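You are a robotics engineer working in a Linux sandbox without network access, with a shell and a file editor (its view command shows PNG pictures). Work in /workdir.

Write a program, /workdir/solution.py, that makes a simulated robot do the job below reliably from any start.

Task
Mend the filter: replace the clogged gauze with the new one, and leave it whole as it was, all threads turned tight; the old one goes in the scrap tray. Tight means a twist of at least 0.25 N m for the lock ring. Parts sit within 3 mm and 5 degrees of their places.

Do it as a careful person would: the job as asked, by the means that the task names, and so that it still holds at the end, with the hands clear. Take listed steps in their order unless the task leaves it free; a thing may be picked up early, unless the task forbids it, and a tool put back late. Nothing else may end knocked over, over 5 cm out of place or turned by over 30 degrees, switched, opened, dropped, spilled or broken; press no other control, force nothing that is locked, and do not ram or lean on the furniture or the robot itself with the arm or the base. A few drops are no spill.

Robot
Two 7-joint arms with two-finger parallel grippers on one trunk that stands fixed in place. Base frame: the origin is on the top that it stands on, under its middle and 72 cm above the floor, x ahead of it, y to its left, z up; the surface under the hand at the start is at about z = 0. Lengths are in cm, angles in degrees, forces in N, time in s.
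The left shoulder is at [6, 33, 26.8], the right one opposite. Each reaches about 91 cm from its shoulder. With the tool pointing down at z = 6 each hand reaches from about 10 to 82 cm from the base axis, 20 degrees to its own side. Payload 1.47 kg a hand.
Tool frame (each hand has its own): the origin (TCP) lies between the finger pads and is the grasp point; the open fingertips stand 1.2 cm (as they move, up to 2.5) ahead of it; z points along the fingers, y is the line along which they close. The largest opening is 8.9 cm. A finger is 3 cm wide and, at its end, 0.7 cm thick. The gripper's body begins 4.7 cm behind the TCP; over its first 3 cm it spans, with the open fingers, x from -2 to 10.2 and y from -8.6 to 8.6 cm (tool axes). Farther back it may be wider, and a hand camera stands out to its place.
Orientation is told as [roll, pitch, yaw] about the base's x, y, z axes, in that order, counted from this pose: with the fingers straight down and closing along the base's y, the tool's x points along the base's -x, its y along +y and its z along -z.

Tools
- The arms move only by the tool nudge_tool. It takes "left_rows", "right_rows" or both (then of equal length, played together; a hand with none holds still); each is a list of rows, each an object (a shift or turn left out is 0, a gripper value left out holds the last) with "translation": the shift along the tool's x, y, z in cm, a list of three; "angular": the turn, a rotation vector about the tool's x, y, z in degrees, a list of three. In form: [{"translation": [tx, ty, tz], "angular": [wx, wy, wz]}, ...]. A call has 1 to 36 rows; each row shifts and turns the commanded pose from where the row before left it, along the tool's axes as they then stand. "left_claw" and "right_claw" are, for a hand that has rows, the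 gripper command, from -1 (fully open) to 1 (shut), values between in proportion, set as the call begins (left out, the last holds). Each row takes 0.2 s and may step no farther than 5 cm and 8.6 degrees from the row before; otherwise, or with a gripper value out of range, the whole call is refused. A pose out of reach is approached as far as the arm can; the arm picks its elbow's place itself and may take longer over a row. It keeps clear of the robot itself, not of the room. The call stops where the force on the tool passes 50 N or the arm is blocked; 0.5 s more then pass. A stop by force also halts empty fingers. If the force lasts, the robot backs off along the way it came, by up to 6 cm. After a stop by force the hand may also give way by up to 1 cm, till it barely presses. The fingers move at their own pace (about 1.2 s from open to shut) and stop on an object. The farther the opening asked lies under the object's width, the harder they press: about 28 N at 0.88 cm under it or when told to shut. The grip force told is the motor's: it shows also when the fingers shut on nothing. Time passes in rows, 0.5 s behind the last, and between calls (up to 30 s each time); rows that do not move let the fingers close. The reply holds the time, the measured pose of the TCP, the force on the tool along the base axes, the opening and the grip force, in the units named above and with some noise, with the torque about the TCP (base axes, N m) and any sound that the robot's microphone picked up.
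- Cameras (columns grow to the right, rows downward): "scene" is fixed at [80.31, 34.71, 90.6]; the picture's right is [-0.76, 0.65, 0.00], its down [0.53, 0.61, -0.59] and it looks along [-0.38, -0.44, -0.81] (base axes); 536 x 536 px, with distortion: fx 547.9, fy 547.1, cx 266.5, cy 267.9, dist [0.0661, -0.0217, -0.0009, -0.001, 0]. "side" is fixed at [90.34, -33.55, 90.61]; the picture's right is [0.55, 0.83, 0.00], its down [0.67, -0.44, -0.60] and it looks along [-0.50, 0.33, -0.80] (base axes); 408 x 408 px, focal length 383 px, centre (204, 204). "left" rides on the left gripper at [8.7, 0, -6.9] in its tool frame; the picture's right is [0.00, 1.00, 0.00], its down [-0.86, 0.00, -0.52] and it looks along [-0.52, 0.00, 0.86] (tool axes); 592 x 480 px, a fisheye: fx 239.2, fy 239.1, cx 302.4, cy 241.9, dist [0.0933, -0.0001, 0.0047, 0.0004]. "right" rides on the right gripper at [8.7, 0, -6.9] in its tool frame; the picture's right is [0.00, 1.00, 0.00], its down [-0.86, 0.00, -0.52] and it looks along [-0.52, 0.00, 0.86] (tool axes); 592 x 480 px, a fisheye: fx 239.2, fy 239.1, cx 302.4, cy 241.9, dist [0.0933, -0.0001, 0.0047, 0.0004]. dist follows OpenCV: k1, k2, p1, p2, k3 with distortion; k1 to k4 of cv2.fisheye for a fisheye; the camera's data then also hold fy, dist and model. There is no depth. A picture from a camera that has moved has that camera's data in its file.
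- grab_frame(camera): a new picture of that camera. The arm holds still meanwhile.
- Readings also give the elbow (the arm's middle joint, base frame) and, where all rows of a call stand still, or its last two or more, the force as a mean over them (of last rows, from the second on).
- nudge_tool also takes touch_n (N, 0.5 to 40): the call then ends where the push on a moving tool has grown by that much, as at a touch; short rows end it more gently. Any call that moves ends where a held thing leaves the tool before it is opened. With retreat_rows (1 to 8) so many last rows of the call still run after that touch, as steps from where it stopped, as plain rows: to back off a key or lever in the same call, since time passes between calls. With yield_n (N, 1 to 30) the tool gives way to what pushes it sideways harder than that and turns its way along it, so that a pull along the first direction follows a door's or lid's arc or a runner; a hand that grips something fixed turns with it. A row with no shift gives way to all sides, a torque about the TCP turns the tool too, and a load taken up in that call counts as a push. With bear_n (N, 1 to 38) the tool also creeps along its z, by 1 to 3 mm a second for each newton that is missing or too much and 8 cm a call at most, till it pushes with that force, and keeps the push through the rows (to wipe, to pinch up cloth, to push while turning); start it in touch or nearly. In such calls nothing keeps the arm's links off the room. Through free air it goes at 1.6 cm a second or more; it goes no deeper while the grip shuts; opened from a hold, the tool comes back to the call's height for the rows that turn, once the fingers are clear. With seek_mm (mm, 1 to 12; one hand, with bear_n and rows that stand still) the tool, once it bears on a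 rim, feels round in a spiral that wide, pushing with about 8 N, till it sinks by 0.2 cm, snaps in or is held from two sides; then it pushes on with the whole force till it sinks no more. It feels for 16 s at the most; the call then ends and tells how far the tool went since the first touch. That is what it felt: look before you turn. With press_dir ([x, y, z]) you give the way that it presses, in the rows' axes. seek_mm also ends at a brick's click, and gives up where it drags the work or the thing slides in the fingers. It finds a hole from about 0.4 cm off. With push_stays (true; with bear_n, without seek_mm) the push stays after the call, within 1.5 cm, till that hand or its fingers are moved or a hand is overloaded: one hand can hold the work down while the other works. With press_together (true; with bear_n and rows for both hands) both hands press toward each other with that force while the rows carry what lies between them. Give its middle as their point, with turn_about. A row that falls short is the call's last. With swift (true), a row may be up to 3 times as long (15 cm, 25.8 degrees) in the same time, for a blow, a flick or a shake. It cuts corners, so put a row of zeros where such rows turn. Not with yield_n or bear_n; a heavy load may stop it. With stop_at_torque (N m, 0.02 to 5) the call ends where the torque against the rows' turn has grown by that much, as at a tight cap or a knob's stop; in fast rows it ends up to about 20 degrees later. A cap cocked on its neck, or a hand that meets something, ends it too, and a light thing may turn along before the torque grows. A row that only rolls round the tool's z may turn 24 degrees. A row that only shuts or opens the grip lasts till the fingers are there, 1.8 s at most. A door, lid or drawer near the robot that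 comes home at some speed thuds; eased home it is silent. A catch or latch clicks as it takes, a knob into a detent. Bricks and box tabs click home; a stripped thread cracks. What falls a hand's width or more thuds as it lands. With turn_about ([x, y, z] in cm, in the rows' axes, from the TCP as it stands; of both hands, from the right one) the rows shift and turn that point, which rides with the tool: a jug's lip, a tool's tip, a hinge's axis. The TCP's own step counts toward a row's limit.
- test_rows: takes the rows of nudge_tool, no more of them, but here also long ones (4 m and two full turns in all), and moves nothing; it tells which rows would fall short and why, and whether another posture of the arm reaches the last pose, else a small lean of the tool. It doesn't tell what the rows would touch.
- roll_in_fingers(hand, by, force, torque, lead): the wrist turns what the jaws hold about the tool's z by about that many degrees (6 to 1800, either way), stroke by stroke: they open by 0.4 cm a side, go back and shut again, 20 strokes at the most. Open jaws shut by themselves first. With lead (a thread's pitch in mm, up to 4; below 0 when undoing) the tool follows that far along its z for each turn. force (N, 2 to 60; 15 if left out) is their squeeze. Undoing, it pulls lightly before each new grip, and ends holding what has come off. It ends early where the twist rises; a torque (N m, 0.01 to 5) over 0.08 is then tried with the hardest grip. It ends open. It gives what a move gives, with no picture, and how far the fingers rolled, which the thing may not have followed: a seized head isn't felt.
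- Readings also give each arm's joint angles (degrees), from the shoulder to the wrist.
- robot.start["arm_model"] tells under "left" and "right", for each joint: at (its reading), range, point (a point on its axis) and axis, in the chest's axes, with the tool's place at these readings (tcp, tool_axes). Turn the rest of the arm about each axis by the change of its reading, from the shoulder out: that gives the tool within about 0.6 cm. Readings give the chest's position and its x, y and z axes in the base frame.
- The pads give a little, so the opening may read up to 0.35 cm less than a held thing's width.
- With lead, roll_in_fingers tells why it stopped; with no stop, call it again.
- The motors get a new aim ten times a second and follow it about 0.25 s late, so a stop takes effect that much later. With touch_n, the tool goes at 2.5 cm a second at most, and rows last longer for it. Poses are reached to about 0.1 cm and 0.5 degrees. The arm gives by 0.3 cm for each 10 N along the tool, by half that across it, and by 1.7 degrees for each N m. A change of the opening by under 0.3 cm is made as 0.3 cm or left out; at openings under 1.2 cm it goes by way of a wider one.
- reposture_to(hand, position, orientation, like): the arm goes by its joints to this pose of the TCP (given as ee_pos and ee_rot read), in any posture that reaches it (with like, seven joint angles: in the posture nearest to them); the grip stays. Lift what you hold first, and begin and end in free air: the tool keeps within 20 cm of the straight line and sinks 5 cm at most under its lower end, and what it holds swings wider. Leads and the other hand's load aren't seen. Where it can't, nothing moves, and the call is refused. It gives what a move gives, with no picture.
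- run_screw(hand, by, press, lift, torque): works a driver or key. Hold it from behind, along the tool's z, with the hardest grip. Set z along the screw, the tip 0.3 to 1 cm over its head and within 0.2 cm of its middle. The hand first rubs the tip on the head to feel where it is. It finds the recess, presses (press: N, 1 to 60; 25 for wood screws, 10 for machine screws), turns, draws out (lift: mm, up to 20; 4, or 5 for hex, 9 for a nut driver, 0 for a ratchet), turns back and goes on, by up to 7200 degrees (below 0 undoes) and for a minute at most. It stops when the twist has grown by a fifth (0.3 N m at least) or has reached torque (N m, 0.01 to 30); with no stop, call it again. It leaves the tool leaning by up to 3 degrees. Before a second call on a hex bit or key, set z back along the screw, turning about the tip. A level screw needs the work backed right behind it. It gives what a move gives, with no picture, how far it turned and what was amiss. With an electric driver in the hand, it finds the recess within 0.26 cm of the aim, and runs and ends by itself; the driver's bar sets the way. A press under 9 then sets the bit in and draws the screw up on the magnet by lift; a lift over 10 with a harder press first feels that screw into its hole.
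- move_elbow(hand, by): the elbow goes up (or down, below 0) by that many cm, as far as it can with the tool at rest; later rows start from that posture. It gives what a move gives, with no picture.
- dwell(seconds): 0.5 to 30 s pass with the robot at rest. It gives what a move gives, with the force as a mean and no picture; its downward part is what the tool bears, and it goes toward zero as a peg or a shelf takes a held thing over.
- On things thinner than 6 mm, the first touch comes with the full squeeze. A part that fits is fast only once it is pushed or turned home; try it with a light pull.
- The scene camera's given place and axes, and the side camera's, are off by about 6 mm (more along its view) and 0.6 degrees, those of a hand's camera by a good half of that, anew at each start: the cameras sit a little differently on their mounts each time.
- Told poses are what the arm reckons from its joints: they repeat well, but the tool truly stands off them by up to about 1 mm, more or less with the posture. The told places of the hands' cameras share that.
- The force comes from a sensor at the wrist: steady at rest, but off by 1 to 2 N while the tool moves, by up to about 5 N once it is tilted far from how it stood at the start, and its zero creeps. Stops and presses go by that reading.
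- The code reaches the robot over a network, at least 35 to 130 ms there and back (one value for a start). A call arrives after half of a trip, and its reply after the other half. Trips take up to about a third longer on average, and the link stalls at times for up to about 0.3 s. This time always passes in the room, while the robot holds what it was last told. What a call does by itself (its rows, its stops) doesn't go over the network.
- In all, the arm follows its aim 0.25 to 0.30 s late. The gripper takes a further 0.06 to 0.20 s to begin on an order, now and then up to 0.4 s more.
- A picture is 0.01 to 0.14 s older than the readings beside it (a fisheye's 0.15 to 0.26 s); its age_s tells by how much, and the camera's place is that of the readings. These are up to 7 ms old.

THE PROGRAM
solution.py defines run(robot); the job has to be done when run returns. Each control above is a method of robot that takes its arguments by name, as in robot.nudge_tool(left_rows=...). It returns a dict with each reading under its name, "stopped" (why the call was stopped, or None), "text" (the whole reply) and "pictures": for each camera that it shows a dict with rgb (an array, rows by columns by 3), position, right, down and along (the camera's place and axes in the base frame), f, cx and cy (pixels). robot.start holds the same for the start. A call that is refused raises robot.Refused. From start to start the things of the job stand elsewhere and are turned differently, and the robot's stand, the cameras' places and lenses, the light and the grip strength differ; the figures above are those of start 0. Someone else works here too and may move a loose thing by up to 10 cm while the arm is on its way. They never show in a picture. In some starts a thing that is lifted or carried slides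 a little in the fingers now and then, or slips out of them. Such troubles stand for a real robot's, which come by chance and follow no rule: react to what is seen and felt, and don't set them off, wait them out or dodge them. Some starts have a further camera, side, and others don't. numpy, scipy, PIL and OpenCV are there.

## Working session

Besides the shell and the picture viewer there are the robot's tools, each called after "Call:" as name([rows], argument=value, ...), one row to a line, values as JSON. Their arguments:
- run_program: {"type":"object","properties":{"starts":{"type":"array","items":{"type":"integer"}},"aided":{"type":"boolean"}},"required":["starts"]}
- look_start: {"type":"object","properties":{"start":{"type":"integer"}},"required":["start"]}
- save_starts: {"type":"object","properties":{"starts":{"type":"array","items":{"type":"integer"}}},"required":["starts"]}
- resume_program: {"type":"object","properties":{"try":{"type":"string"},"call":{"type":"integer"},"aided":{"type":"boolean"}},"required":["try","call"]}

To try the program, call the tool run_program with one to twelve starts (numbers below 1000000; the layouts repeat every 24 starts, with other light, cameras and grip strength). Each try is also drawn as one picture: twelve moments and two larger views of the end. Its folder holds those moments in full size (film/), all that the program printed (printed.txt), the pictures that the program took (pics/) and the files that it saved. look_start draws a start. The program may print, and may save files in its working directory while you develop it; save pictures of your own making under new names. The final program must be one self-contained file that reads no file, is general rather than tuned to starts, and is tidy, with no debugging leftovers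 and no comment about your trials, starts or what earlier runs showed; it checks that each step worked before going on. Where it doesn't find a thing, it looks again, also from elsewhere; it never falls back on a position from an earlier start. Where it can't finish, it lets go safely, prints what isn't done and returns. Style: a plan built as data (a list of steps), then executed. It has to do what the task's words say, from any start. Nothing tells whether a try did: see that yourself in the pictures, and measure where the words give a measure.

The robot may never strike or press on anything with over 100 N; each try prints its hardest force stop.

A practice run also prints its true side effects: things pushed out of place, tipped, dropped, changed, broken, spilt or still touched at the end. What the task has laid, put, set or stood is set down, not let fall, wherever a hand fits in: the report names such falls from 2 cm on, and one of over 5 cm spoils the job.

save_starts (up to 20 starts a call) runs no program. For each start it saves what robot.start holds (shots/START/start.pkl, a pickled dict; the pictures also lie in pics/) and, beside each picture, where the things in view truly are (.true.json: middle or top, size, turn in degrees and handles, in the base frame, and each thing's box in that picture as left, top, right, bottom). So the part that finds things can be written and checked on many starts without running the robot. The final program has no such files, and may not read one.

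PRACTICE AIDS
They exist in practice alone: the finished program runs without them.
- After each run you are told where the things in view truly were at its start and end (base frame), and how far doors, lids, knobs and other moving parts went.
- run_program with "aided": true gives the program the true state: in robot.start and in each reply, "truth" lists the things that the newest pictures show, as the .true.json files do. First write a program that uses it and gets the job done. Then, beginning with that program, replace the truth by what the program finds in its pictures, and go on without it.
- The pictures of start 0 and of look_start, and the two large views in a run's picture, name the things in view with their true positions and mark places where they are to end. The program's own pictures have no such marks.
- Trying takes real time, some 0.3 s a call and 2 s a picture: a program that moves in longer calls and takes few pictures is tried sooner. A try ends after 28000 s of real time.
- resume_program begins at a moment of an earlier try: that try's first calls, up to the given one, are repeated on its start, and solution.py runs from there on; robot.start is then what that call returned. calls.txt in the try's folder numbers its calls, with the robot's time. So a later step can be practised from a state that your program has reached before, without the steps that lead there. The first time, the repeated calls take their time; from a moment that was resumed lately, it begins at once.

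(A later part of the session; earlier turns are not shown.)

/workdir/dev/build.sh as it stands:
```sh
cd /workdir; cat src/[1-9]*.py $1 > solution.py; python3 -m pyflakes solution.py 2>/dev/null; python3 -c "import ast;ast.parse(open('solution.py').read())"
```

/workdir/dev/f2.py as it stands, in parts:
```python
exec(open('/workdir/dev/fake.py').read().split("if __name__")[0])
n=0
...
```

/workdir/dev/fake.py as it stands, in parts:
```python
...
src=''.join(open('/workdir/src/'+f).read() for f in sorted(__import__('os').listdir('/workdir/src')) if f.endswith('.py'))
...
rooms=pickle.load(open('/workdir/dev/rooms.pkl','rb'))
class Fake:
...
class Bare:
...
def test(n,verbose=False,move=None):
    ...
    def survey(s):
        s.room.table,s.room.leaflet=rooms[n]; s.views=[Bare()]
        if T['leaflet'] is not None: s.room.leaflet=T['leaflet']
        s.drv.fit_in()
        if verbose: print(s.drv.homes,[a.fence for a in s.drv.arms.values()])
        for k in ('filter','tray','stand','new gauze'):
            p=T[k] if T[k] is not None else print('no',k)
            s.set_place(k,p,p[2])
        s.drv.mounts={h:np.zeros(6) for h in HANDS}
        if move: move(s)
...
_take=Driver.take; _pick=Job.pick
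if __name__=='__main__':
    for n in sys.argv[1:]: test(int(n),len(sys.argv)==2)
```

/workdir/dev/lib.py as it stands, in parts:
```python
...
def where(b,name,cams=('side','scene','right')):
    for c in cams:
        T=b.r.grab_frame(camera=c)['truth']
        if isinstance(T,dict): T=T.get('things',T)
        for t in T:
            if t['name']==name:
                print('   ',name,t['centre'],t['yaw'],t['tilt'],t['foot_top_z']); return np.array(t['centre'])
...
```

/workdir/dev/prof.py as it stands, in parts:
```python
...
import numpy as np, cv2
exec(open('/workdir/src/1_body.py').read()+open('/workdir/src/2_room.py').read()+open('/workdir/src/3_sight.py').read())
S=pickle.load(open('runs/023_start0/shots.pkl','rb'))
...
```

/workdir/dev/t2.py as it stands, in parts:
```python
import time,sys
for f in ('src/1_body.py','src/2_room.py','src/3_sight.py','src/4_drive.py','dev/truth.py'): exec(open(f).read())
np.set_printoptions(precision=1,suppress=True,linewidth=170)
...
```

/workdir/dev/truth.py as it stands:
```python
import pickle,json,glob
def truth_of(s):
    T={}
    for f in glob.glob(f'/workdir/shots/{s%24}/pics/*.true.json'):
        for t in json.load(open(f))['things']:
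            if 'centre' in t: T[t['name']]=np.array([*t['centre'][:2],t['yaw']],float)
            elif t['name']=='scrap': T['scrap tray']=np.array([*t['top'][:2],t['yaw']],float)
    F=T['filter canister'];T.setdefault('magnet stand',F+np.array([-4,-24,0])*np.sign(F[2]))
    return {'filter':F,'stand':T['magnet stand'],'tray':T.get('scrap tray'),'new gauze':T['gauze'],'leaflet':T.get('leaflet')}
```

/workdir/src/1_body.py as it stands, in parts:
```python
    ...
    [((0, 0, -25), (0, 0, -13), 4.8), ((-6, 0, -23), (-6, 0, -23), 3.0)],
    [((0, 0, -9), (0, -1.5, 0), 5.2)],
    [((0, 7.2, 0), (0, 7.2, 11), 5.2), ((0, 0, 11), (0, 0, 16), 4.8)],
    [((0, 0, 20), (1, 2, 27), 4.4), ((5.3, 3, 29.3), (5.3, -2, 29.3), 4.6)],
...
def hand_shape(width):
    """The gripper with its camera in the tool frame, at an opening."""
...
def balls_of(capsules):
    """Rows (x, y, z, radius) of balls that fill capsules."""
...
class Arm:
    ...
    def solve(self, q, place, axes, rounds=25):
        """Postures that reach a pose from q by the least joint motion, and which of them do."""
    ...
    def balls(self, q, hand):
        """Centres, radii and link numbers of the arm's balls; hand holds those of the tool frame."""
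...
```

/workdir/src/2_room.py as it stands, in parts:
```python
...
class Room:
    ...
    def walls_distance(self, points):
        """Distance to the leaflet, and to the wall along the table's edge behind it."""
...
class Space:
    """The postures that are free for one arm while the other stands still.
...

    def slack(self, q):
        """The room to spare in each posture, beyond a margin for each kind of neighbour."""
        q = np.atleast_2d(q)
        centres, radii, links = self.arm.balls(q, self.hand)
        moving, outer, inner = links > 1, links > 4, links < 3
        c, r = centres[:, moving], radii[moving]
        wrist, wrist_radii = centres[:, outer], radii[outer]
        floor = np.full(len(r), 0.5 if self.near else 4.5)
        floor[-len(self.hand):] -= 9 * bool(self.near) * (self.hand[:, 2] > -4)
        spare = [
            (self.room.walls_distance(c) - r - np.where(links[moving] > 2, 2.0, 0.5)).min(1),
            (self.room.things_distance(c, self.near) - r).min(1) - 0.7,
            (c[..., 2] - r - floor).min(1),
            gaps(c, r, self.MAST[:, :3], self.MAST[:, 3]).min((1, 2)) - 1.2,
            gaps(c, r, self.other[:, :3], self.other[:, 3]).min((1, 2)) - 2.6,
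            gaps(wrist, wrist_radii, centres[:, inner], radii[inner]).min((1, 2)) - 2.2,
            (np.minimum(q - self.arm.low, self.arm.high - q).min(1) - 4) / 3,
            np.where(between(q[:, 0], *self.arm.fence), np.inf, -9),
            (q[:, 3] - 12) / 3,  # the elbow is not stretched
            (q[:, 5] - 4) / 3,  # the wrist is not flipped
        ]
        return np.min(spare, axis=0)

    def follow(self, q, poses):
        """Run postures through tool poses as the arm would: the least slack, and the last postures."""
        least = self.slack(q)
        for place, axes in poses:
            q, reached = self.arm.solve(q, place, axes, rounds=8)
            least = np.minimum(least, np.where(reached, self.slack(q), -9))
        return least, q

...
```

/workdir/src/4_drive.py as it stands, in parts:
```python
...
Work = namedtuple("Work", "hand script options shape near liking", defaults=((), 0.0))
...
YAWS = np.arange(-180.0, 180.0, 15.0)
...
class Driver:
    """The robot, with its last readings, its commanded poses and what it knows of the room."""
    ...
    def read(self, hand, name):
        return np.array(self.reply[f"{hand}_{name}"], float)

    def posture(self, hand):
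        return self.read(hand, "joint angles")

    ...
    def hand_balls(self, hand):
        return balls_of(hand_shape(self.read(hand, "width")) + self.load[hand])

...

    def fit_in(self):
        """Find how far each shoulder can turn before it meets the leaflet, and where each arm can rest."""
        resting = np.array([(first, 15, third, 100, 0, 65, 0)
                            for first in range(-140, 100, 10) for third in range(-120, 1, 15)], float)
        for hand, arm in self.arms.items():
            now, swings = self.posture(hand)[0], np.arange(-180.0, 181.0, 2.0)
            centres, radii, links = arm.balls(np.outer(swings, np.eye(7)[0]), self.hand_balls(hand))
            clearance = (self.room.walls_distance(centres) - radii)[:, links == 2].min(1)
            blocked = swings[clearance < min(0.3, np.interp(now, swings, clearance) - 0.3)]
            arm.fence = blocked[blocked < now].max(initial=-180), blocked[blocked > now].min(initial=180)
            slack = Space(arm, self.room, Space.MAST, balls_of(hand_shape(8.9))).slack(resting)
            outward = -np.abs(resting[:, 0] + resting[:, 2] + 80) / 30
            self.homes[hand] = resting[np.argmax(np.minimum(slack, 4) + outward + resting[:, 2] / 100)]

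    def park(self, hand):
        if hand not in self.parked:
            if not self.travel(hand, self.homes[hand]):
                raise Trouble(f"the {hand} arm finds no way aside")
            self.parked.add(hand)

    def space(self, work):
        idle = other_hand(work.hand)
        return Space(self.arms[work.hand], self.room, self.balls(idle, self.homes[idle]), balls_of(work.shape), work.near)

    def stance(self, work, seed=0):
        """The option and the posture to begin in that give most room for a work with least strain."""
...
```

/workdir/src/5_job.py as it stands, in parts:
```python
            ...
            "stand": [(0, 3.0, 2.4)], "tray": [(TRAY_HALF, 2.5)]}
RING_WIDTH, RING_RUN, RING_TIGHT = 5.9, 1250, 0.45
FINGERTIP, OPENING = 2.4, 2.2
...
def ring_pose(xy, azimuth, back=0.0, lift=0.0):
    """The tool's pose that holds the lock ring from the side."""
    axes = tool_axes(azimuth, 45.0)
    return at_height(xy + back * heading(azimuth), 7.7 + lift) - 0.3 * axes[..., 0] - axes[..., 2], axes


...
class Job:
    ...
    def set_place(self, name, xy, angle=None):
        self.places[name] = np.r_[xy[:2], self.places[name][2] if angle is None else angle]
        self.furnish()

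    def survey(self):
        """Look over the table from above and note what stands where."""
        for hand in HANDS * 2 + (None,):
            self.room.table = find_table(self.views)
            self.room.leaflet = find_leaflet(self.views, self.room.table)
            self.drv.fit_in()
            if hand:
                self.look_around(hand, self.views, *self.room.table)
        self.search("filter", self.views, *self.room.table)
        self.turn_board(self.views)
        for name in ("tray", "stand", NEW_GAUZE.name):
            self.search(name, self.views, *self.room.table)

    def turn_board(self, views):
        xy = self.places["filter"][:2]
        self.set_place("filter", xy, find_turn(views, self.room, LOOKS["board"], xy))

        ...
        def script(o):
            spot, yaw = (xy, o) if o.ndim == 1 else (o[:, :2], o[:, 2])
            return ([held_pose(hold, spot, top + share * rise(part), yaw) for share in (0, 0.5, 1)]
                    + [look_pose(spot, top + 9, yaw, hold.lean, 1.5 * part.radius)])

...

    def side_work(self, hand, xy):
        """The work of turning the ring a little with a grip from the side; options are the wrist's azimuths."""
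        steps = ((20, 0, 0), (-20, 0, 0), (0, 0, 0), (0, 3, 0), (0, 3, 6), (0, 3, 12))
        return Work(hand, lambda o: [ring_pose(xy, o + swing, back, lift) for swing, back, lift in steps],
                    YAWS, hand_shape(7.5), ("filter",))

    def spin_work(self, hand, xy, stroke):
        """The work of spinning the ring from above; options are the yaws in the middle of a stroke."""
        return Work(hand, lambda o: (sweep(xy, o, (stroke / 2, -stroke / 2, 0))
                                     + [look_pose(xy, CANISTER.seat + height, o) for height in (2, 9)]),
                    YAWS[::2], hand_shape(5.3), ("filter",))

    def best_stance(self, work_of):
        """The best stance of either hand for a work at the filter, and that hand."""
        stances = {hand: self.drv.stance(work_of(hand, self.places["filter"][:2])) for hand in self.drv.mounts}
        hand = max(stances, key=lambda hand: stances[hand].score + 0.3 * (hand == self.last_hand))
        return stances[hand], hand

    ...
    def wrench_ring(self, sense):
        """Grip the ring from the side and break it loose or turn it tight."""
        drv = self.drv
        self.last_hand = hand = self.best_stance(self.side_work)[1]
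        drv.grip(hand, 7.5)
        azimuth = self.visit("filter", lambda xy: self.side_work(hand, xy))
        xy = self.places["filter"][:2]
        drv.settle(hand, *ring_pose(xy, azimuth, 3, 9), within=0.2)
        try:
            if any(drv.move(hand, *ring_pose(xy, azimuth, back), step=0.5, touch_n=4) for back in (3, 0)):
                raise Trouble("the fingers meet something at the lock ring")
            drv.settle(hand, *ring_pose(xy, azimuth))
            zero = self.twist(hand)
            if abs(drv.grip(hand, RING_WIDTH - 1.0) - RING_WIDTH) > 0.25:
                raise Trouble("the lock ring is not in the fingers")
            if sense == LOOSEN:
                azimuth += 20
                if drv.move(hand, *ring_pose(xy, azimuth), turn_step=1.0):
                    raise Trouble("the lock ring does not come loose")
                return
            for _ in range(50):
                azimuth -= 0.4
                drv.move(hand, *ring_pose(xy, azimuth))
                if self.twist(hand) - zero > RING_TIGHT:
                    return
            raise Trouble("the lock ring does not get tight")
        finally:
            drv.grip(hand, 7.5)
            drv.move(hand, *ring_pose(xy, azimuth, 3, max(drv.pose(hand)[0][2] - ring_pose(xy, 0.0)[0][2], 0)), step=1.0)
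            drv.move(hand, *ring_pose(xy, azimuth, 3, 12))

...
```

```bash
cd /workdir; cat > dev/f3.py <<'EOF'
exec(open('/workdir/dev/fake.py').read().split("if __name__")[0])
import inspect,textwrap
code=src[src.index("    def slack(self, q):"):src.index("    def follow(self")].replace("def slack","def terms").replace("return np.min(spare, axis=0)","return np.array(spare).T")
exec(textwrap.dedent(code)); Space.terms=terms
def setup(n):
    F=Fake(n); Driver.view=lambda s,c,p:None
    j=Job(F); d=j.drv; d.room.table,d.room.leaflet=rooms[n]; T=truth_of(n)
    if T['leaflet'] is not None: d.room.leaflet=T['leaflet']
    for k in ('filter','tray','stand','new gauze'): j.set_place(k,T[k],T[k][2])
    d.fit_in(); d.mounts={h:np.zeros(6) for h in HANDS}; j.views=[Bare()]
    return j,d
def explain(d,work):
    st=d.stance(work); sp=d.space(work); q=st.posture[None]; print(work.hand,st)
    for place,axes in work.script(np.array([st.option]))[::-1]:
        q,ok=sp.arm.solve(q,place,axes,rounds=8); print('    ',q[0].round(),sp.terms(q)[0],ok[0])
if __name__=='__main__':
    print('walls things floor mast other self limits fence elbow wrist')
    for n in (12,4):
        j,d=setup(n); print(n,d.homes,d.arms['left'].low,d.arms['left'].high)
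        for h in HANDS: explain(d,j.spin_work(h,j.places['filter'][:2],120))
    j,d=setup(16); print(d.homes,[a.fence for a in d.arms.values()])
    sp=Space(d.arms['left'],d.room,d.balls('right'),d.hand_balls('left'))
    for q in np.linspace(d.posture('left'),d.homes['left'],10): print(q.round(),sp.terms(q)[0])
EOF
python3 dev/f3.py; python3 dev/fake.py 9 | grep -v "^stroke\|^twist\|^put" | cut -c1-200
```

```text
walls things floor mast other self limits fence elbow wrist
12 {'left': array([-80.,  15.,   0., 100.,   0.,  65.,   0.]), 'right': array([-80.,  15.,   0., 100.,   0.,  65.,   0.])} [-175. -116. -175.   -3. -175.  -95. -175.] [175. 118. 175. 181. 175. 178. 175.]
left Stance(score=np.float64(-3.518420774730093), slack=np.float64(-0.48773125597587824), option=np.float64(-180.0), posture=array([121.4, -91.4, -31.6, 156.6, -34.2, 111.2, 108.4]))
     [121. -91. -32. 157. -34. 111. 108.] [12.2 18.4 20.8 19.1 37.1  2.5  6.8  inf 48.2 35.7] True
     [ 115. -100.  -42.  168.  -44.  109.  107.] [12.  14.4 16.5 15.6 37.2  2.7  3.1  inf 51.9 35. ] True
     [ 106. -106.  -59.  177.  -59.  107.  103.] [10.9  9.7 11.5 13.8 38.1  2.1  0.1  inf 54.9 34.5] True
     [ 110. -111.  -60.  176.  -61.  113.   76.] [11.   6.6  8.8 13.1 38.7  2.4  0.3  inf 54.7 36.3] True
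     [ 113. -116.  -61.  175.  -63.  118.   49.] [11.1  3.9  6.5 14.  35.9  2.4 -1.3  inf 54.5 38.1] True
     [ 109. -111.  -60.  176.  -61.  113.   76.] [11.   6.8  9.  13.1 38.7  2.3  0.3  inf 54.7 36.2] True
     [ 106. -105.  -59.  177.  -59.  107.  103.] [10.9  9.8 11.7 13.8 38.1  2.1  0.1  inf 54.9 34.4] True
     [ 102. -100.  -57.  177.  -57.  102.  130.] [10.7 12.9 14.5 15.2 39.   1.8 -0.1  inf 55.1 32.5] True
     [ 98. -95. -54. 178. -54.  96. 156.] [10.6 16.  14.5 16.3 38.7  1.5 -0.4  inf 55.4 30.7] True
right Stance(score=np.float64(-2.1196635500969156), slack=np.float64(-0.3081856039815185), option=np.float64(150.0), posture=array([ 81.4,  12.8,  -2.3,  98.6,   0.6,  68.6, 108.9]))
     [ 81.  13.  -2.  99.   1.  69. 109.] [28.7 23.5 21.1 15.4  0.2 22.2 20.7  inf 28.9 21.5] True
     [ 81.  16.  -2. 106.   1.  58. 109.] [25.2 18.3 20.9 14.3 -0.3 21.1 20.7  inf 31.3 18. ] True
     [ 81.  21.  -2. 110.   1.  49. 109.] [22.3 14.7 14.5 13.1  0.4 20.4 20.8  inf 32.7 14.9] True
     [ 85.  21.  -7. 110.   3.  49. 137.] [21.  15.4 14.5 12.9  0.  20.4 11.3  inf 32.7 14.9] True
     [ 90.  22. -11. 110.   5.  49. 166.] [20.4 16.8 14.5 12.2  0.  20.3  1.8  inf 32.7 15. ] True
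     [ 85.  21.  -7. 110.   3.  49. 137.] [21.  15.4 14.5 13.   0.  20.4 11.3  inf 32.7 14.9] True
     [ 81.  21.  -2. 110.   1.  49. 109.] [22.3 14.7 14.5 13.1  0.4 20.4 20.8  inf 32.7 14.9] True
     [ 77.  21.   2. 110.  -1.  49.  80.] [22.5 14.7 14.5 13.8  0.  20.4 22.3  inf 32.7 14.9] True
     [ 73.  21.   7. 110.  -3.  49.  52.] [21.2 15.5 14.5 14.4  0.  20.4 22.3  inf 32.7 14.9] True
4 {'left': array([-80.,  15.,   0., 100.,   0.,  65.,   0.]), 'right': array([-80.,  15.,   0., 100.,   0.,  65.,   0.])} [-175. -116. -175.   -3. -175.  -95. -175.] [175. 118. 175. 181. 175. 178. 175.]
left Stance(score=np.float64(-2.484473675015412), slack=np.float64(-0.14298671977557356), option=np.float64(150.0), posture=array([ 97.5, -90.7, -32.6, 156.1, -35.2, 110.7,  54. ]))
     [ 98. -91. -33. 156. -35. 111.  54.] [ inf 19.8 21.  24.4 43.   4.5  7.   inf 48.  35.6] True
     [ 92. -99. -43. 167. -45. 108.  52.] [ inf 14.5 17.  21.6 43.1  2.3  3.3  inf 51.7 34.7] True
     [  83. -104.  -60.  176.  -60.  106.   49.] [ inf 11.3 12.3 19.4 43.9  2.5  0.4  inf 54.6 34. ] True
     [  86. -109.  -61.  175.  -62.  112.   22.] [ inf  8.   9.6 20.1 41.7  2.8  0.6  inf 54.4 35.9] True
     [  90. -115.  -62.  175.  -64.  117.   -6.] [ inf  5.   7.1 18.4 39.7  3.1 -0.9  inf 54.2 37.7] True
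     [  86. -110.  -61.  175.  -62.  112.   22.] [ inf  7.9  9.5 20.1 41.7  2.8  0.6  inf 54.4 35.9] True
     [  83. -104.  -60.  176.  -61.  106.   49.] [ inf 11.1 12.1 19.4 43.9  2.5  0.4  inf 54.6 34.1] True
     [ 79. -99. -58. 176. -58. 101.  76.] [ inf 14.5 14.5 20.3 43.5  2.3  0.2  inf 54.8 32.3] True
     [ 75. -94. -55. 177. -56.  96. 103.] [ inf 14.2 14.5 22.2 44.7  2.   0.   inf 55.  30.6] True
right Stance(score=np.float64(-11.381135232162334), slack=np.float64(-3.0528933829231675), option=np.float64(120.0), posture=array([121.9,  49.5, -76.7,  78.1,  47.8,  87.9, 109.6]))
     [122.  50. -77.  78.  48.  88. 110.] [ inf 23.2 21.1  2.9 -2.1 24.3 16.4  inf 22.  28. ] True
     [124.  53. -74.  86.  52.  80. 107.] [ inf 19.1 20.9  1.6 -3.1 23.5 15.7  inf 24.6 25.3] True
     [124.  57. -70.  90.  56.  73. 105.] [ inf 13.8 14.5  0.5 -1.3 22.9 15.8  inf 25.9 23.1] True
     [125.  60. -73.  89.  59.  76. 133.] [ inf 15.3 14.5 -0.3 -1.3 22.9 12.5  inf 25.8 24. ] True
     [125.  63. -76.  89.  62.  78. 162.] [ inf 14.4 14.5 -1.1 -1.6 23.   2.9  inf 25.7 24.7] True
     [125.  61. -74.  89.  59.  76. 133.] [ inf 15.3 14.5 -0.4 -1.3 22.9 12.5  inf 25.8 24. ] True
     [124.  58. -71.  90.  56.  74. 105.] [ inf 13.8 14.5  0.4 -1.3 22.9 15.8  inf 25.9 23.3] True
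     [122.  55. -67.  90.  53.  71.  76.] [ inf 14.2 14.5  0.9 -1.4 22.9 16.2  inf 26.  22.5] True
     [121.  52. -63.  90.  49.  69.  48.] [ inf 15.  14.5  1.6 -1.3 22.9 16.7  inf 26.2 21.7] True
{'left': array([-80.,  15.,   0., 100.,   0.,  65.,   0.]), 'right': array([-80.,  15.,   0., 100.,   0.,  65.,   0.])} [(np.float64(-180.0), np.float64(180.0)), (np.float64(-180.0), np.float64(180.0))]
[  33.   -7.    8.  112.    1.   75. -139.] [ 4.4 15.8 17.1 19.1 23.3 20.1 10.6  inf 33.3 23.8]
[  20.   -5.    7.  111.    1.   74. -124.] [ 2.9 22.5 17.1 18.8 31.8 20.3 15.7  inf 32.9 23.4]
[   8.   -2.    7.  109.    1.   73. -108.] [ 1.5 24.3 17.1 18.9 31.3 20.5 20.9  inf 32.4 23. ]
[ -5.   0.   6. 108.   1.  72. -93.] [ 0.6 27.  17.1 19.4 31.5 20.8 23.   inf 32.  22.6]
[-17.   3.   5. 107.   1.  71. -77.] [ 0.3 32.1 17.1 20.3 32.3 21.  23.4  inf 31.6 22.3]
[-30.   5.   4. 105.   1.  70. -62.] [ 0.6 32.7 17.1 21.5 33.5 21.2 23.9  inf 31.1 21.9]
[-42.   8.   3. 104.   0.  68. -46.] [ 1.6 32.1 17.1 22.9 35.2 21.4 24.3  inf 30.7 21.5]
[-55.  10.   2. 103.   0.  67. -31.] [ 2.8 31.7 17.  24.4 37.2 21.6 24.8  inf 30.2 21.1]
[-67.  13.   1. 101.   0.  66. -15.] [ 4.3 31.7 15.8 26.  39.2 21.8 25.2  inf 29.8 20.7]
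[-80.  15.   0. 100.   0.  65.   0.] [ 5.8 32.  14.6 27.5 41.2 22.  25.7  inf 29.3 20.3]
STEP look over the table
{'left': array([-80.,  15.,   0., 100.,   0.,  65.,   0.]), 'right': array([-80.,  15.,   0., 100.,   0.,  65.,   0.])} [(np.float64(-180.0), np.float64(180.0)), (np.float64(-180.0), np.float64(180.0)
STEP learn how the hand cameras sit
STEP put the magnet rod in its stand
   took right ('filter',) 45.0 2.8 [ 27. -12.   1. 125.   0.  67. 163.]
   took right ('stand',) -30.0 2.6 [  96.   53. -115.  147.   49.   72.  158.]
   took right ('stand',) -30.0 2.6 [  96.   53. -115.  147.   49.   71.  158.]
STEP break the lock ring loose
   took right ('filter',) 75.0 3.5 [ 55.  23. -13.  96. -18. 100. 149.]
STEP run the lock ring off
   took right ('filter',) -150.0 4.7 [ 34. -15.  -7. 130.  -2.  65.  -1.]
STEP set the canister and ring aside
   took right ('filter',) 0.0 4.4 [  29.   -7.   -4.  123.   -1.   65. -155.]
   took right ('canister',) -60.0 3.8 [  21.   15.   -3.  108.    1.   57. -102.]
   took right ('canister',) -60.0 3.8 [  20.   15.   -1.  108.    0.   57. -101.]
STEP set the flow baffle aside
   took right ('filter',) -60.0 4.6 [ 27. -14.  -3. 131.  -1.  63. -96.]
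   took right ('flow baffle',) -150.0 2.5 [  4.   8.  -2. 129.   0.  43. -28.]
   took right ('flow baffle',) -150.0 2.5 [  4.   8.  -1. 129.   0.  43. -28.]
STEP put the clogged gauze in the scrap tray
   took right ('filter',) -150.0 3.0 [ 28. -18.  -1. 137.  -0.  61.  -3.]
   took right ('tray',) -150.0 5.9 [ 48.  21.  -1. 103.   0.  57.  17.]
   took right ('tray',) -150.0 6.0 [ 48.  21.  -1. 103.   0.  57.  17.]
STEP fit the new gauze
   took right ('new gauze',) 105.0 2.9 [  7. -13. -24. 143.  -7.  48.  63.]
   took right ('filter',) -150.0 3.0 [ 28. -18.  -1. 137.  -0.  61.  -3.]
   took right ('filter',) -150.0 2.9 [ 26. -18.   1. 137.   0.  61.  -3.]
STEP fit the flow baffle
   took right ('flow baffle',) -150.0 2.5 [  4.   8.  -2. 129.   0.  43. -28.]
   took right ('filter',) -150.0 2.7 [ 28. -19.  -1. 136.  -0.  63.  -3.]
   took right ('filter',) -150.0 2.6 [ 26. -19.   1. 136.   0.  63.  -3.]
STEP fit the canister and ring
   took right ('canister',) -150.0 3.0 [ 24.   6.  -1. 121.   0.  54.  -7.]
   took right ('filter',) 60.0 4.4 [ 30.  -8.   0. 123.   0.  65. 150.]
   took right ('filter',) 60.0 4.4 [ 30.  -8.   0. 123.   0.  65. 150.]
STEP run the lock ring on
   took right ('filter',) -150.0 4.7 [ 34. -15.  -7. 130.  -2.  65.  -1.]
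STEP tighten the lock ring
   took right ('filter',) 90.0 3.1 [ 39.  17.  11. 105. -30.  96. 148.]
STEP fit the magnet rod
   took right ('stand',) -30.0 2.8 [  89.   66. -113.  145.   58.   83.  151.]
   took right ('filter',) 60.0 4.1 [ 29. -13.  -1. 125.  -0.  67. 149.]
   took right ('filter',) 60.0 4.1 [ 29. -13.   0. 125.  -0.  67. 149.]
STEP take the hands away
Trouble with the step 'take the hands away': the right arm finds no way aside.
STEP take the hands away
Trouble with the step 'take the hands away': the right arm finds no way aside.
STEP take the hands away
Trouble with the step 'take the hands away': the right arm finds no way aside.
STEP take the hands away
Trouble with the step 'take the hands away': the right arm finds no way aside.
Not done: take the hands away.
9 | | | r2.8 r2.6*** r2.6*** | r3.5 | r4.7 | r4.4 r3.8 r3.8 | r4.6 r2.5 r2.5 | r3.0 r5.9 r6.0 | r2.9 r3.0 r2.9 | r2.5 r2.7 r2.6 | r3.0 r4.4 r4.4 | r4.7 | r3.1 | r2.8*** r4.1 r4.1 | | | | swings 48 45s
```

```bash
cd /workdir; python3 - <<'EOF'
p='src/1_body.py'; s=open(p).read()
s=s.replace('''    [((0, 0, -9), (0, -1.5, 0), 5.2)],
    [((0, 7.2, 0), (0, 7.2, 11), 5.2),''','''    [((0, 0, -9), (0, -1.5, 0), 5.2), ((0, 7.2, 0), (0, 7.2, 0), 5.2)],
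    [((0, 7.2, 5.5), (0, 7.2, 11), 5.2),''')
open(p,'w').write(s)
p='src/2_room.py'; s=open(p).read()
s=s.replace("np.where(links[moving] > 2, 2.0, 0.5)","np.where(links[moving] > 2, 2.0, 1.0)")
open(p,'w').write(s)
p='src/4_drive.py'; s=open(p).read()
a=s.index("    def fit_in(self):"); b=s.index("    def park(self, hand):")
s=s[:a]+'''    def fence_in(self):
        """Find how far each shoulder can turn before it meets the leaflet."""
        for hand, arm in self.arms.items():
            now, swings = self.posture(hand)[0], np.arange(-180.0, 181.0, 2.0)
            centres, radii, links = arm.balls(np.outer(swings, np.eye(7)[0]), self.hand_balls(hand))
            clearance = (self.room.walls_distance(centres) - radii)[:, links == 1].min(1)
            blocked = swings[clearance < min(1.0, np.interp(now, swings, clearance) - 0.3)]
            arm.fence = blocked[blocked < now].max(initial=-180), blocked[blocked > now].min(initial=180)

    def choose_homes(self, xy):
        """Choose the postures to rest in: the hands high up, turned outward and away from the work at a spot."""
        q = np.array([(first, 15, third, 100, 0, 65, 0)
                      for first in range(-160, 110, 10) for third in range(-135, 91, 15)], float)
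        for hand, arm in self.arms.items():
            shape = balls_of(hand_shape(8.9))
            centres, radii, _ = arm.balls(q, shape)
            away = (np.linalg.norm(centres[..., :2] - xy, axis=2) - radii).min(1)
            slack = Space(arm, self.room, Space.MAST, shape).slack(q)
            awkward = np.abs(q[:, 0] + q[:, 2] + 80) / 30 + np.abs(q[:, 2]) / 100
            self.homes[hand] = q[np.argmax(np.minimum(slack, 4) + np.minimum(away, 11) - awkward)]

'''+s[b:]
open(p,'w').write(s)
p='src/5_job.py'; s=open(p).read()
s=s.replace("self.drv.fit_in()","self.drv.fence_in()")
s=s.replace('''        self.turn_board(self.views)
        for name''','''        self.turn_board(self.views)
        self.drv.choose_homes(self.places["filter"][:2])
        for name''')
a=s.index("    def side_work("); b=s.index("    def spin_work(")
s=s[:a]+'''    def side_work(self, hand, xy, sense):
        """The work of turning the ring a little with a grip from the side; options are the wrist's azimuths."""
        way_out = ((0, 0), (3, 0), (3, 6), (3, 12))
        steps = [(sense * RING_SWING, *step) for step in way_out[::-1]] + [(0, *step) for step in way_out]
        return Work(hand, lambda o: [ring_pose(xy, o + swing, back, lift) for swing, back, lift in steps],
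                    YAWS, hand_shape(7.5), ("filter",))

'''+s[b:]
s=s.replace("RING_WIDTH, RING_RUN, RING_TIGHT = 5.9, 1250, 0.45","RING_WIDTH, RING_SWING, RING_RUN, RING_TIGHT = 5.9, 20, 1250, 0.45")
s=s.replace("self.best_stance(self.side_work)[1]","self.best_stance(lambda hand, xy: self.side_work(hand, xy, sense))[1]")
s=s.replace("lambda xy: self.side_work(hand, xy))","lambda xy: self.side_work(hand, xy, sense))")
s=s.replace("azimuth += 20","azimuth += RING_SWING").replace('''            for _ in range(50):
                azimuth -= 0.4
''','''            for azimuth in azimuth - np.arange(0.4, RING_SWING, 0.4):
''')
open(p,'w').write(s)
for p in ('dev/fake.py','dev/f3.py'):
    s=open(p).read().replace("s.drv.fit_in()","s.drv.fence_in(); s.drv.choose_homes(T['filter'][:2])").replace("d.fit_in()","d.fence_in(); d.choose_homes(T['filter'][:2])"); open(p,'w').write(s)
EOF
python3 dev/f3.py | head -44;(timeout 500 python3 dev/fake.py 0 1 2 3 4 5 6 7 8 9 10 11 > /tmp/a.txt 2>&1 &  timeout 500 python3 dev/fake.py 12 13 14 15 16 17 18 19 20 21 22 23 > /tmp/b.txt 2>&1; wait); cat /tmp/a.txt /tmp/b.txt | grep -v mended| cut -c1-330
```

```text
walls things floor mast other self limits fence elbow wrist
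12 {'left': array([-130.,   15.,   45.,  100.,    0.,   65.,    0.]), 'right': array([-80.,  15.,   0., 100.,   0.,  65.,   0.])} [-175. -116. -175.   -3. -175.  -95. -175.] [175. 118. 175. 181. 175. 178. 175.]
left Stance(score=np.float64(-3.518420774730093), slack=np.float64(-0.48773125597587824), option=np.float64(-180.0), posture=array([121.4, -91.4, -31.6, 156.6, -34.2, 111.2, 108.4]))
     [121. -91. -32. 157. -34. 111. 108.] [13.1 18.4 20.8 19.1 37.1  2.5  6.8  inf 48.2 35.7] True
     [ 115. -100.  -42.  168.  -44.  109.  107.] [12.1 14.4 16.5 15.6 37.2  2.7  3.1  inf 51.9 35. ] True
     [ 106. -106.  -59.  177.  -59.  107.  103.] [10.4  9.7 11.5 13.8 38.1  2.1  0.1  inf 54.9 34.5] True
     [ 110. -111.  -60.  176.  -61.  113.   76.] [10.5  6.6  8.8 13.1 38.7  2.4  0.3  inf 54.7 36.3] True
     [ 113. -116.  -61.  175.  -63.  118.   49.] [10.6  3.9  6.5 14.  35.9  2.4 -1.3  inf 54.5 38.1] True
     [ 109. -111.  -60.  176.  -61.  113.   76.] [10.5  6.8  9.  13.1 38.7  2.3  0.3  inf 54.7 36.2] True
     [ 106. -105.  -59.  177.  -59.  107.  103.] [10.4  9.8 11.7 13.8 38.1  2.1  0.1  inf 54.9 34.4] True
     [ 102. -100.  -57.  177.  -57.  102.  130.] [10.2 12.9 14.5 15.2 39.   1.8 -0.1  inf 55.1 32.5] True
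     [ 98. -95. -54. 178. -54.  96. 156.] [10.1 16.  14.5 16.3 38.7  1.5 -0.4  inf 55.4 30.7] True
right Stance(score=np.float64(1.4899778480718326), slack=np.float64(1.685084586224193), option=np.float64(150.0), posture=array([ 81.4,  12.8,  -2.3,  98.6,   0.6,  68.6, 108.9]))
     [ 81.  13.  -2.  99.   1.  69. 109.] [28.7 23.5 26.4 15.4  5.  22.2 20.7  inf 28.9 21.5] True
     [ 81.  16.  -2. 106.   1.  58. 109.] [25.2 18.3 20.9 14.3  2.8 21.1 20.7  inf 31.3 18. ] True
     [ 81.  21.  -2. 110.   1.  49. 109.] [22.3 14.7 14.5 13.1  2.9 20.4 20.8  inf 32.7 14.9] True
     [ 85.  21.  -7. 110.   3.  49. 137.] [21.  15.4 14.5 12.9  2.7 20.4 11.3  inf 32.7 14.9] True
     [ 90.  22. -11. 110.   5.  49. 166.] [20.4 16.8 14.5 12.2  3.6 20.3  1.8  inf 32.7 15. ] True
     [ 85.  21.  -7. 110.   3.  49. 137.] [21.  15.4 14.5 13.   2.7 20.4 11.3  inf 32.7 14.9] True
     [ 81.  21.  -2. 110.   1.  49. 109.] [22.3 14.7 14.5 13.1  2.9 20.4 20.8  inf 32.7 14.9] True
     [ 77.  21.   2. 110.  -1.  49.  80.] [22.5 14.7 14.5 13.8  3.2 20.4 22.3  inf 32.7 14.9] True
     [ 73.  21.   7. 110.  -3.  49.  52.] [21.2 15.5 14.5 14.4  1.7 20.4 22.3  inf 32.7 14.9] True
4 {'left': array([-140.,   15.,   60.,  100.,    0.,   65.,    0.]), 'right': array([-80.,  15.,   0., 100.,   0.,  65.,   0.])} [-175. -116. -175.   -3. -175.  -95. -175.] [175. 118. 175. 181. 175. 178. 175.]
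left Stance(score=np.float64(-2.484473675015412), slack=np.float64(-0.14298671977557356), option=np.float64(150.0), posture=array([ 97.5, -90.7, -32.6, 156.1, -35.2, 110.7,  54. ]))
     [ 98. -91. -33. 156. -35. 111.  54.] [ inf 19.8 21.  24.4 43.   4.5  7.   inf 48.  35.6] True
     [ 92. -99. -43. 167. -45. 108.  52.] [ inf 14.5 17.  21.6 43.1  2.3  3.3  inf 51.7 34.7] True
     [  83. -104.  -60.  176.  -60.  106.   49.] [ inf 11.3 12.3 19.4 43.9  2.5  0.4  inf 54.6 34. ] True
     [  86. -109.  -61.  175.  -62.  112.   22.] [ inf  8.   9.6 20.1 41.7  2.8  0.6  inf 54.4 35.9] True
     [  90. -115.  -62.  175.  -64.  117.   -6.] [ inf  5.   7.1 18.4 39.7  3.1 -0.9  inf 54.2 37.7] True
     [  86. -110.  -61.  175.  -62.  112.   22.] [ inf  7.9  9.5 20.1 41.7  2.8  0.6  inf 54.4 35.9] True
     [  83. -104.  -60.  176.  -61.  106.   49.] [ inf 11.1 12.1 19.4 43.9  2.5  0.4  inf 54.6 34.1] True
     [ 79. -99. -58. 176. -58. 101.  76.] [ inf 14.5 14.5 20.3 43.5  2.3  0.2  inf 54.8 32.3] True
     [ 75. -94. -55. 177. -56.  96. 103.] [ inf 14.2 14.5 22.2 44.7  2.   0.   inf 55.  30.6] True
right Stance(score=np.float64(2.2932440770681453), slack=np.float64(2.91806075793761), option=np.float64(150.0), posture=array([ 73.3,  25.3,   2.9,  81. ,  -1.3,  73.7, 106.3]))
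     [ 73.  25.   3.  81.  -1.  74. 106.] [ inf 22.9 26.1 16.2  5.1 24.5 21.6  inf 23.  23.2] True
     [ 73.  28.   3.  89.  -1.  63. 106.] [ inf 18.7 20.9 15.7  3.6 23.5 21.5  inf 25.7 19.8] True
     [ 73.  32.   3.  94.  -2.  55. 107.] [ inf 14.2 14.5 14.8  3.4 23.  21.5  inf 27.2 16.9] True
     [ 78.  32.  -3.  94.   2.  55. 134.] [ inf 13.8 14.5 13.8  4.1 22.9 12.2  inf 27.2 16.9] True
     [ 82.  32.  -8.  94.   5.  55. 162.] [ inf 15.3 14.5 12.9  3.1 22.9  2.9  inf 27.2 16.9] True
     [ 78.  32.  -3.  94.   2.  55. 134.] [ inf 13.8 14.5 13.8  4.1 22.9 12.2  inf 27.2 16.9] True
     [ 73.  32.   3.  94.  -2.  55. 107.] [ inf 14.2 14.5 14.8  3.4 23.  21.5  inf 27.2 16.9] True
     [69. 32.  8. 94. -5. 55. 79.] [ inf 15.  14.5 15.8  3.8 23.  27.3  inf 27.2 16.9] True
     [65. 32. 13. 93. -9. 55. 51.] [ inf 14.2 14.5 16.8  3.4 23.1 27.2  inf 27.2 17. ] True
{'left': array([  40.,   15., -120.,  100.,    0.,   65.,    0.]), 'right': array([-80.,  15.,   0., 100.,   0.,  65.,   0.])} [(np.float64(-8.0), np.float64(180.0)), (np.float64(-180.0), np.float64(180.0))]
0 | | | r4.2 r2.6* r2.6* | r3.2 | r4.4 | r4.5 r4.1 r4.1 | r4.6 r3.1 r3.1 | r4.9 r7.3 r7.3 | r2.0 r3.1 r2.9 | r4.3 r2.7 r2.6 | r3.4 r4.4 r4.4 | r4.4 | r2.8 | r2.6* r4.1 r4.1 | swings 47 16s
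1 | | | r2.5 r4.2 r4.2 | r2.0* | l2.7 | l3.0 l3.0 l3.0 | l2.5 l5.1 l5.1 | L20 r4.2 r2.4* r2.3 | L45 l1.2* l3.7 l3.7 | l3.2 l2.5 l2.5 | l3.0 l2.5 l2.5 | l2.7 | l1.8* | l2.5* l3.1 l3.1 | swings 77 21s
2 | | | r7.1 r3.0 r3.0 | r4.3 | r5.5 | r5.3 r4.4 r4.4 | r5.7 r3.1 r3.1 | r5.8 r7.9 r7.9 | r3.7 r7.6 r7.6 | r3.5 r5.7 r5.6 | r3.9 r3.7 r3.6 | r5.5 | r2.8 | r3.6 r7.1 r7.1 | swings 50 18s
3 | | | L-25 r10.7 r1.6 r1.5 | r4.0 | l3.2 | l2.6 l3.9 l3.9 | l4.5 l3.2 l3.2 | l4.6 l2.4* l2.4* | l3.6 l4.5 l4.5 | l3.2 l4.5 l4.5 | l3.9 l2.6 l2.6 | l3.2 | l8.6 | L-25 r1.6 r10.7 r10.7 | swings 64 18s
4 | | | r2.6 r3.9 r3.9 | r5.8 | r2.2 | r2.1 r3.1 r3.1 | r2.9 r2.8 r2.8 | l1.2* l2.6* l2.5* | r6.0 r2.6 r2.6 | r2.8 r2.9 r2.9 | r3.1 r2.1 r2.1 | r2.2 | r6.8 | r3.9 r2.6 r2.6 | swings 70 17s
5 | | | r2.5 r2.8 r2.8 | r1.8* | l2.7 | l3.0 l3.7 l3.7 | l2.5 l2.6 l2.5 | L20 r4.2 r1.9 r2.3 | r0.1 r0.9* r0.9* | l2.6 l2.5 l2.5 | l3.7 l2.5 l2.5 | l2.7 | l3.2* | l2.5* l2.6 l2.6 | swings 86 22s
6 | | | r3.2 r2.7* r2.5* | r5.1 | r3.4 | r3.5 r4.1 r4.1 | r3.6 r3.9 r3.9 | r3.9 r5.0 r5.2 | L20 r0.8 r4.2 r4.3 | r5.0 r3.7 r3.6 | r4.1 r3.4 r3.4 | r3.4 | r2.8 | r2.5* r3.1 r3.1 | swings 46 19s
7 | | | l5.2 l4.1 l4.1 | l3.7 | l2.6 | l3.7 l4.6 l4.6 | l4.2 l3.3 l3.3 | L20 l4.5 l1.2 l1.2 | L-25 l0.8 l6.6 l6.6 | l3.3 l4.2 l4.2 | l4.7 l3.7 l3.7 | l2.6 | l2.5 | l2.9 l5.2 l5.2 | swings 51 17s
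8 | | | r2.5 r4.2 r4.2 | r1.5* | l2.7 | l3.0 l3.1 l3.1 | l2.5 l2.6* l2.5* | L20 r4.2 r3.0 r3.1 | L20 r1.3* r4.2 r4.2 | l2.6* l2.5 l2.5 | l3.1 l2.5 l2.5 | l2.7 | r1.4* | r4.2 r2.3 r2.3 | swings 103 22s
9 | | | r2.8 r2.5*** r2.5*** | r4.3 | r4.4 | r4.4 r3.8 r3.8 | r4.6 r2.8 r2.5 | r3.0 r5.8 r5.7 | r2.5 r4.9 r4.8 | r2.7 r4.6 r4.6 | r4.1 r4.4 r4.4 | r4.4 | r2.8 | r2.5*** r4.1 r4.1 | swings 52 15s
10 | | | r5.9 r2.6 r2.7 | r5.0 | r5.1 | r5.3 r4.9 r4.9 | r6.6 r3.7 r3.7 | r5.1 r6.7 r6.7 | r2.1 r6.9 r6.9 | r3.7 r4.7 r4.6 | r4.5 r2.8 r2.6 | r5.1 | r2.8 | r2.6 r6.1 r6.1 | swings 42 16s
11 | | | l7.1 l3.4 l3.4 | l3.2 | l4.6 | l6.6 l3.7 l3.7 | l6.8 l3.3 l3.3 | l6.8 l7.5 l7.5 | r2.5 r6.7 r6.9 | r3.3 r6.0 r6.0 | r2.5 r3.5 r3.5 | r4.2 | r3.9 | l4.7 l7.1 l7.1 | swings 55 12s
12 | | | r2.6 r1.1 r1.1 | r6.3 | r1.1 | r2.5 r3.1 r3.1 | r2.5 r2.9 r2.9 | L20 l2.5 l2.4 l2.5 | r3.3 r2.7 r2.7 | r2.9 r2.5 r2.5 | r3.1 r2.5 r2.5 | r1.1 | r4.6 | r1.1 r2.6 r2.6 | swings 63 18s
13 | | | r2.6 r1.1 r1.1 | r5.5 | r1.1 | r2.5 r2.6 r2.6 | r2.5 r3.7 r3.7 | L20 l2.4 l3.2 l3.2 | r2.1 r2.7 r2.7 | r5.1 r2.5 r2.5 | r2.6 r2.5 r2.5 | r1.1 | r4.6 | r1.1 r2.6 r2.6 | swings 60 17s
14 | | | l2.4 l1.9 l1.9 | l2.7 | r2.5 | r3.3 r2.9 r2.9 | r3.7 r5.2 r5.2 | L20 l2.9 l2.3 l2.3 | L20 r2.0 r3.4 r3.4 | r3.9 r2.7 r2.7 | r3.1 r3.3 r3.3 | r2.5 | r2.7 | l1.7 l2.4 l2.4 | swings 77 20s
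15 | | | r2.5 r3.5 r3.5 | r3.0 | l2.7 | l3.0 l6.2 l6.2 | l2.5 l5.1 l5.1 | L20 r4.2 r2.8 r2.8 | L20 r-0.4 r2.8 r2.8 l2.5 l2.6 l2.6 | l5.1 l2.5 l2.5 | l5.6 l2.5 l2.5 | l2.7 | l3.2* | l2.5* l2.5 l2.5 | swings 90 25s
16 | | | r3.1 r2.5* r2.5* | r2.9 | r3.4 | r3.5 r4.1 r4.1 | r3.6 r6.0 r6.0 | r3.9 r5.7 r5.9 | r5.7 r3.9 r3.8 | r6.0 r3.6 r3.5 | r3.1 r3.4 r3.4 | r3.4 | r2.8 | r2.5* r3.1 r3.1 | swings 52 16s
17 | | | L55 l4.9 l0.8** l0.8** | l3.5* | r2.7 | r3.1 r2.8 r2.8 | r3.1 r3.2 r3.2 | l1.4* l3.2 l3.2 | L20 l2.0 l4.2 l4.2 | r3.2 r3.1 r3.1 | r2.8 r3.1 r3.1 | r2.7 | r2.8* | L55 l0.8** l4.9 l5.1 | swings 88 23s
18 | | | l7.1 l3.1 l3.1 | l3.0 | l4.6 | l6.6 l4.6 l4.6 | l6.8 l3.3 l3.3 | l6.8 l5.9 l6.0 | l2.3 l7.2 l7.2 | l2.7 l7.1 l7.1 | l3.9 l7.1 l7.1 | l4.6 | l2.5 | l4.0 l7.1 l7.1 | swings 46 16s
19 | | | r2.5 r4.2 r4.2 | r1.5* | l2.7 | l3.0 l3.4 l3.4 | l2.5 l2.5 l2.5 | L20 r4.2 r2.2* r2.2* | L-25 r0.5* r5.3 r5.3 | l2.5 l2.5 l2.5 | l5.3 l2.5 l2.5 | l2.7 | r1.4* | r4.2 r2.3 r2.3 | swings 93 24s
20 | | | l4.5 l4.7 l4.7 | r2.7 | r2.6 | r3.5 r3.1 r3.1 | r3.8 r2.1 r2.1 | L20 l3.5 l2.4 l2.4 | l3.4 l2.3 l2.3 | r2.1 r6.1 r6.1 | r2.8 r3.7 r3.7 | r2.6 | r2.8 | l4.0 l4.5 l4.5 | swings 83 16s
21 | | | r4.5 r1.0 r1.0 | l2.6 | r1.6** | r2.6 r2.9 r2.9 | r2.6 r3.1 r3.1 | L20 l3.4 l2.4 l2.5 | l2.0 l1.3* l1.5* | r3.1 r2.6 r2.6 | r2.9 r2.6 r2.6 | r1.6** | l2.7 | L-25 l1.2 l6.4 l6.3 | swings 108 31s
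22 | | | r2.6 r1.1 r1.1 | r6.2 | r1.2 | r2.5 r3.1 r3.1 | r2.5 r2.7 r2.7 | L20 l2.4 l2.4* l2.4 | r6.8 r2.7 r2.7 | r2.7 r2.5 r2.5 | r3.1 r2.5 r2.5 | r1.2 | r4.6 | r1.1 r2.6 r2.6 | swings 65 14s
23 | | | r2.6 r1.1 r1.1 | r6.3 | r1.1 | r2.5 r2.1 r2.1 | r2.5 r2.6 r2.6 | L20 l2.4 l2.8 l2.5 | r3.4 r2.7 r2.7 | r2.6 r2.5 r2.5 | r2.1 r2.5 r2.5 | r1.1 | r4.6 | r1.1 r2.6 r2.6 | swings 62 13s
```

```bash
cd /workdir; sh dev/build.sh dev/aid.py; wc -l solution.py; grep -n "fence_in\|choose_homes" solution.py
```

```text
1384 solution.py
697:    def fence_in(self):
706:    def choose_homes(self, xy):
900:            self.drv.fence_in()
905:        self.drv.choose_homes(self.places["filter"][:2])
```

Call:
run_program(starts=[1,11], aided=true)

```text
start 1: the program ran to its end; ended at 1156 s after 813 calls; force stops 0; side effects: none; picture: runs/031_start1/film.png
truly, at the start (base frame, cm): gauze middle [1.8, 22.9, 2.9], turned 109.0 degrees; filter canister middle [9.0, -15.0, 11.3], turned -90.0 degrees; magnet rod middle [9.0, -15.0, 13.9], turned -90.0 degrees; lock ring middle [9.0, -15.0, 7.3], turned -90.0 degrees; scrap top [15.5, -47.1, 0.4], turned -90.0 degrees; leaflet middle [35.1, -24.2, 13.3], turned -83.0 degrees; scrap tray middle [15.5, -47.1, 1.3], turned -90.0 degrees
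truly, at the end (base frame, cm): gauze middle [9.1, -15.0, 9.9], turned -161.0 degrees; filter canister middle [9.0, -15.1, 11.3], turned 19.0 degrees; magnet rod middle [9.0, -15.1, 13.9], turned 90.0 degrees; lock ring middle [9.0, -15.0, 7.3], turned 145.0 degrees; clogged gauze middle [16.1, -47.1, 3.3], turned 151.0 degrees; scrap top [15.5, -47.1, 0.4], turned -90.0 degrees; scrap tray middle [15.5, -47.1, 1.3], turned -90.0 degrees
Trouble with the step 'tighten the lock ring': the lock ring does not get tight.
The filter is mended.
calls 813 t 1156 cpu 34

start 11: the program ran to its end; ended at 898 s after 602 calls; force stops 0; side effects: none; picture: runs/031_start11/film.png
truly, at the start (base frame, cm): gauze middle [37.0, -37.7, 2.9], turned 18.0 degrees; filter canister middle [41.0, -5.0, 11.3], turned 90.0 degrees; magnet rod middle [41.0, -5.0, 13.9], turned 90.0 degrees; lock ring middle [41.0, -5.0, 7.3], turned 90.0 degrees; scrap top [47.5, 28.9, 0.4], turned 92.0 degrees; magnet stand middle [37.0, -29.0, 1.5], turned 90.0 degrees; leaflet middle [23.8, 26.8, 13.3], turned 94.0 degrees; scrap tray middle [47.5, 28.9, 1.3], turned 92.0 degrees
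truly, at the end (base frame, cm): gauze middle [40.9, -5.0, 9.9], turned 167.0 degrees; flow baffle middle [40.9, -5.0, 13.0], turned 44.0 degrees; filter canister middle [41.1, -5.0, 11.3], turned -110.0 degrees; magnet rod middle [41.1, -5.1, 13.9], turned -45.0 degrees; lock ring middle [41.0, -5.0, 7.3], turned -123.0 degrees; clogged gauze middle [46.0, 29.1, 3.3], turned -175.0 degrees; scrap top [47.5, 28.9, 0.4], turned 92.0 degrees
SLID inhand flow baffle lean 0.0 off [ 0.25 -0.05  0.03] tilt 0 width 3.17 call 223
The filter is mended.
calls 602 t 898 cpu 27
```

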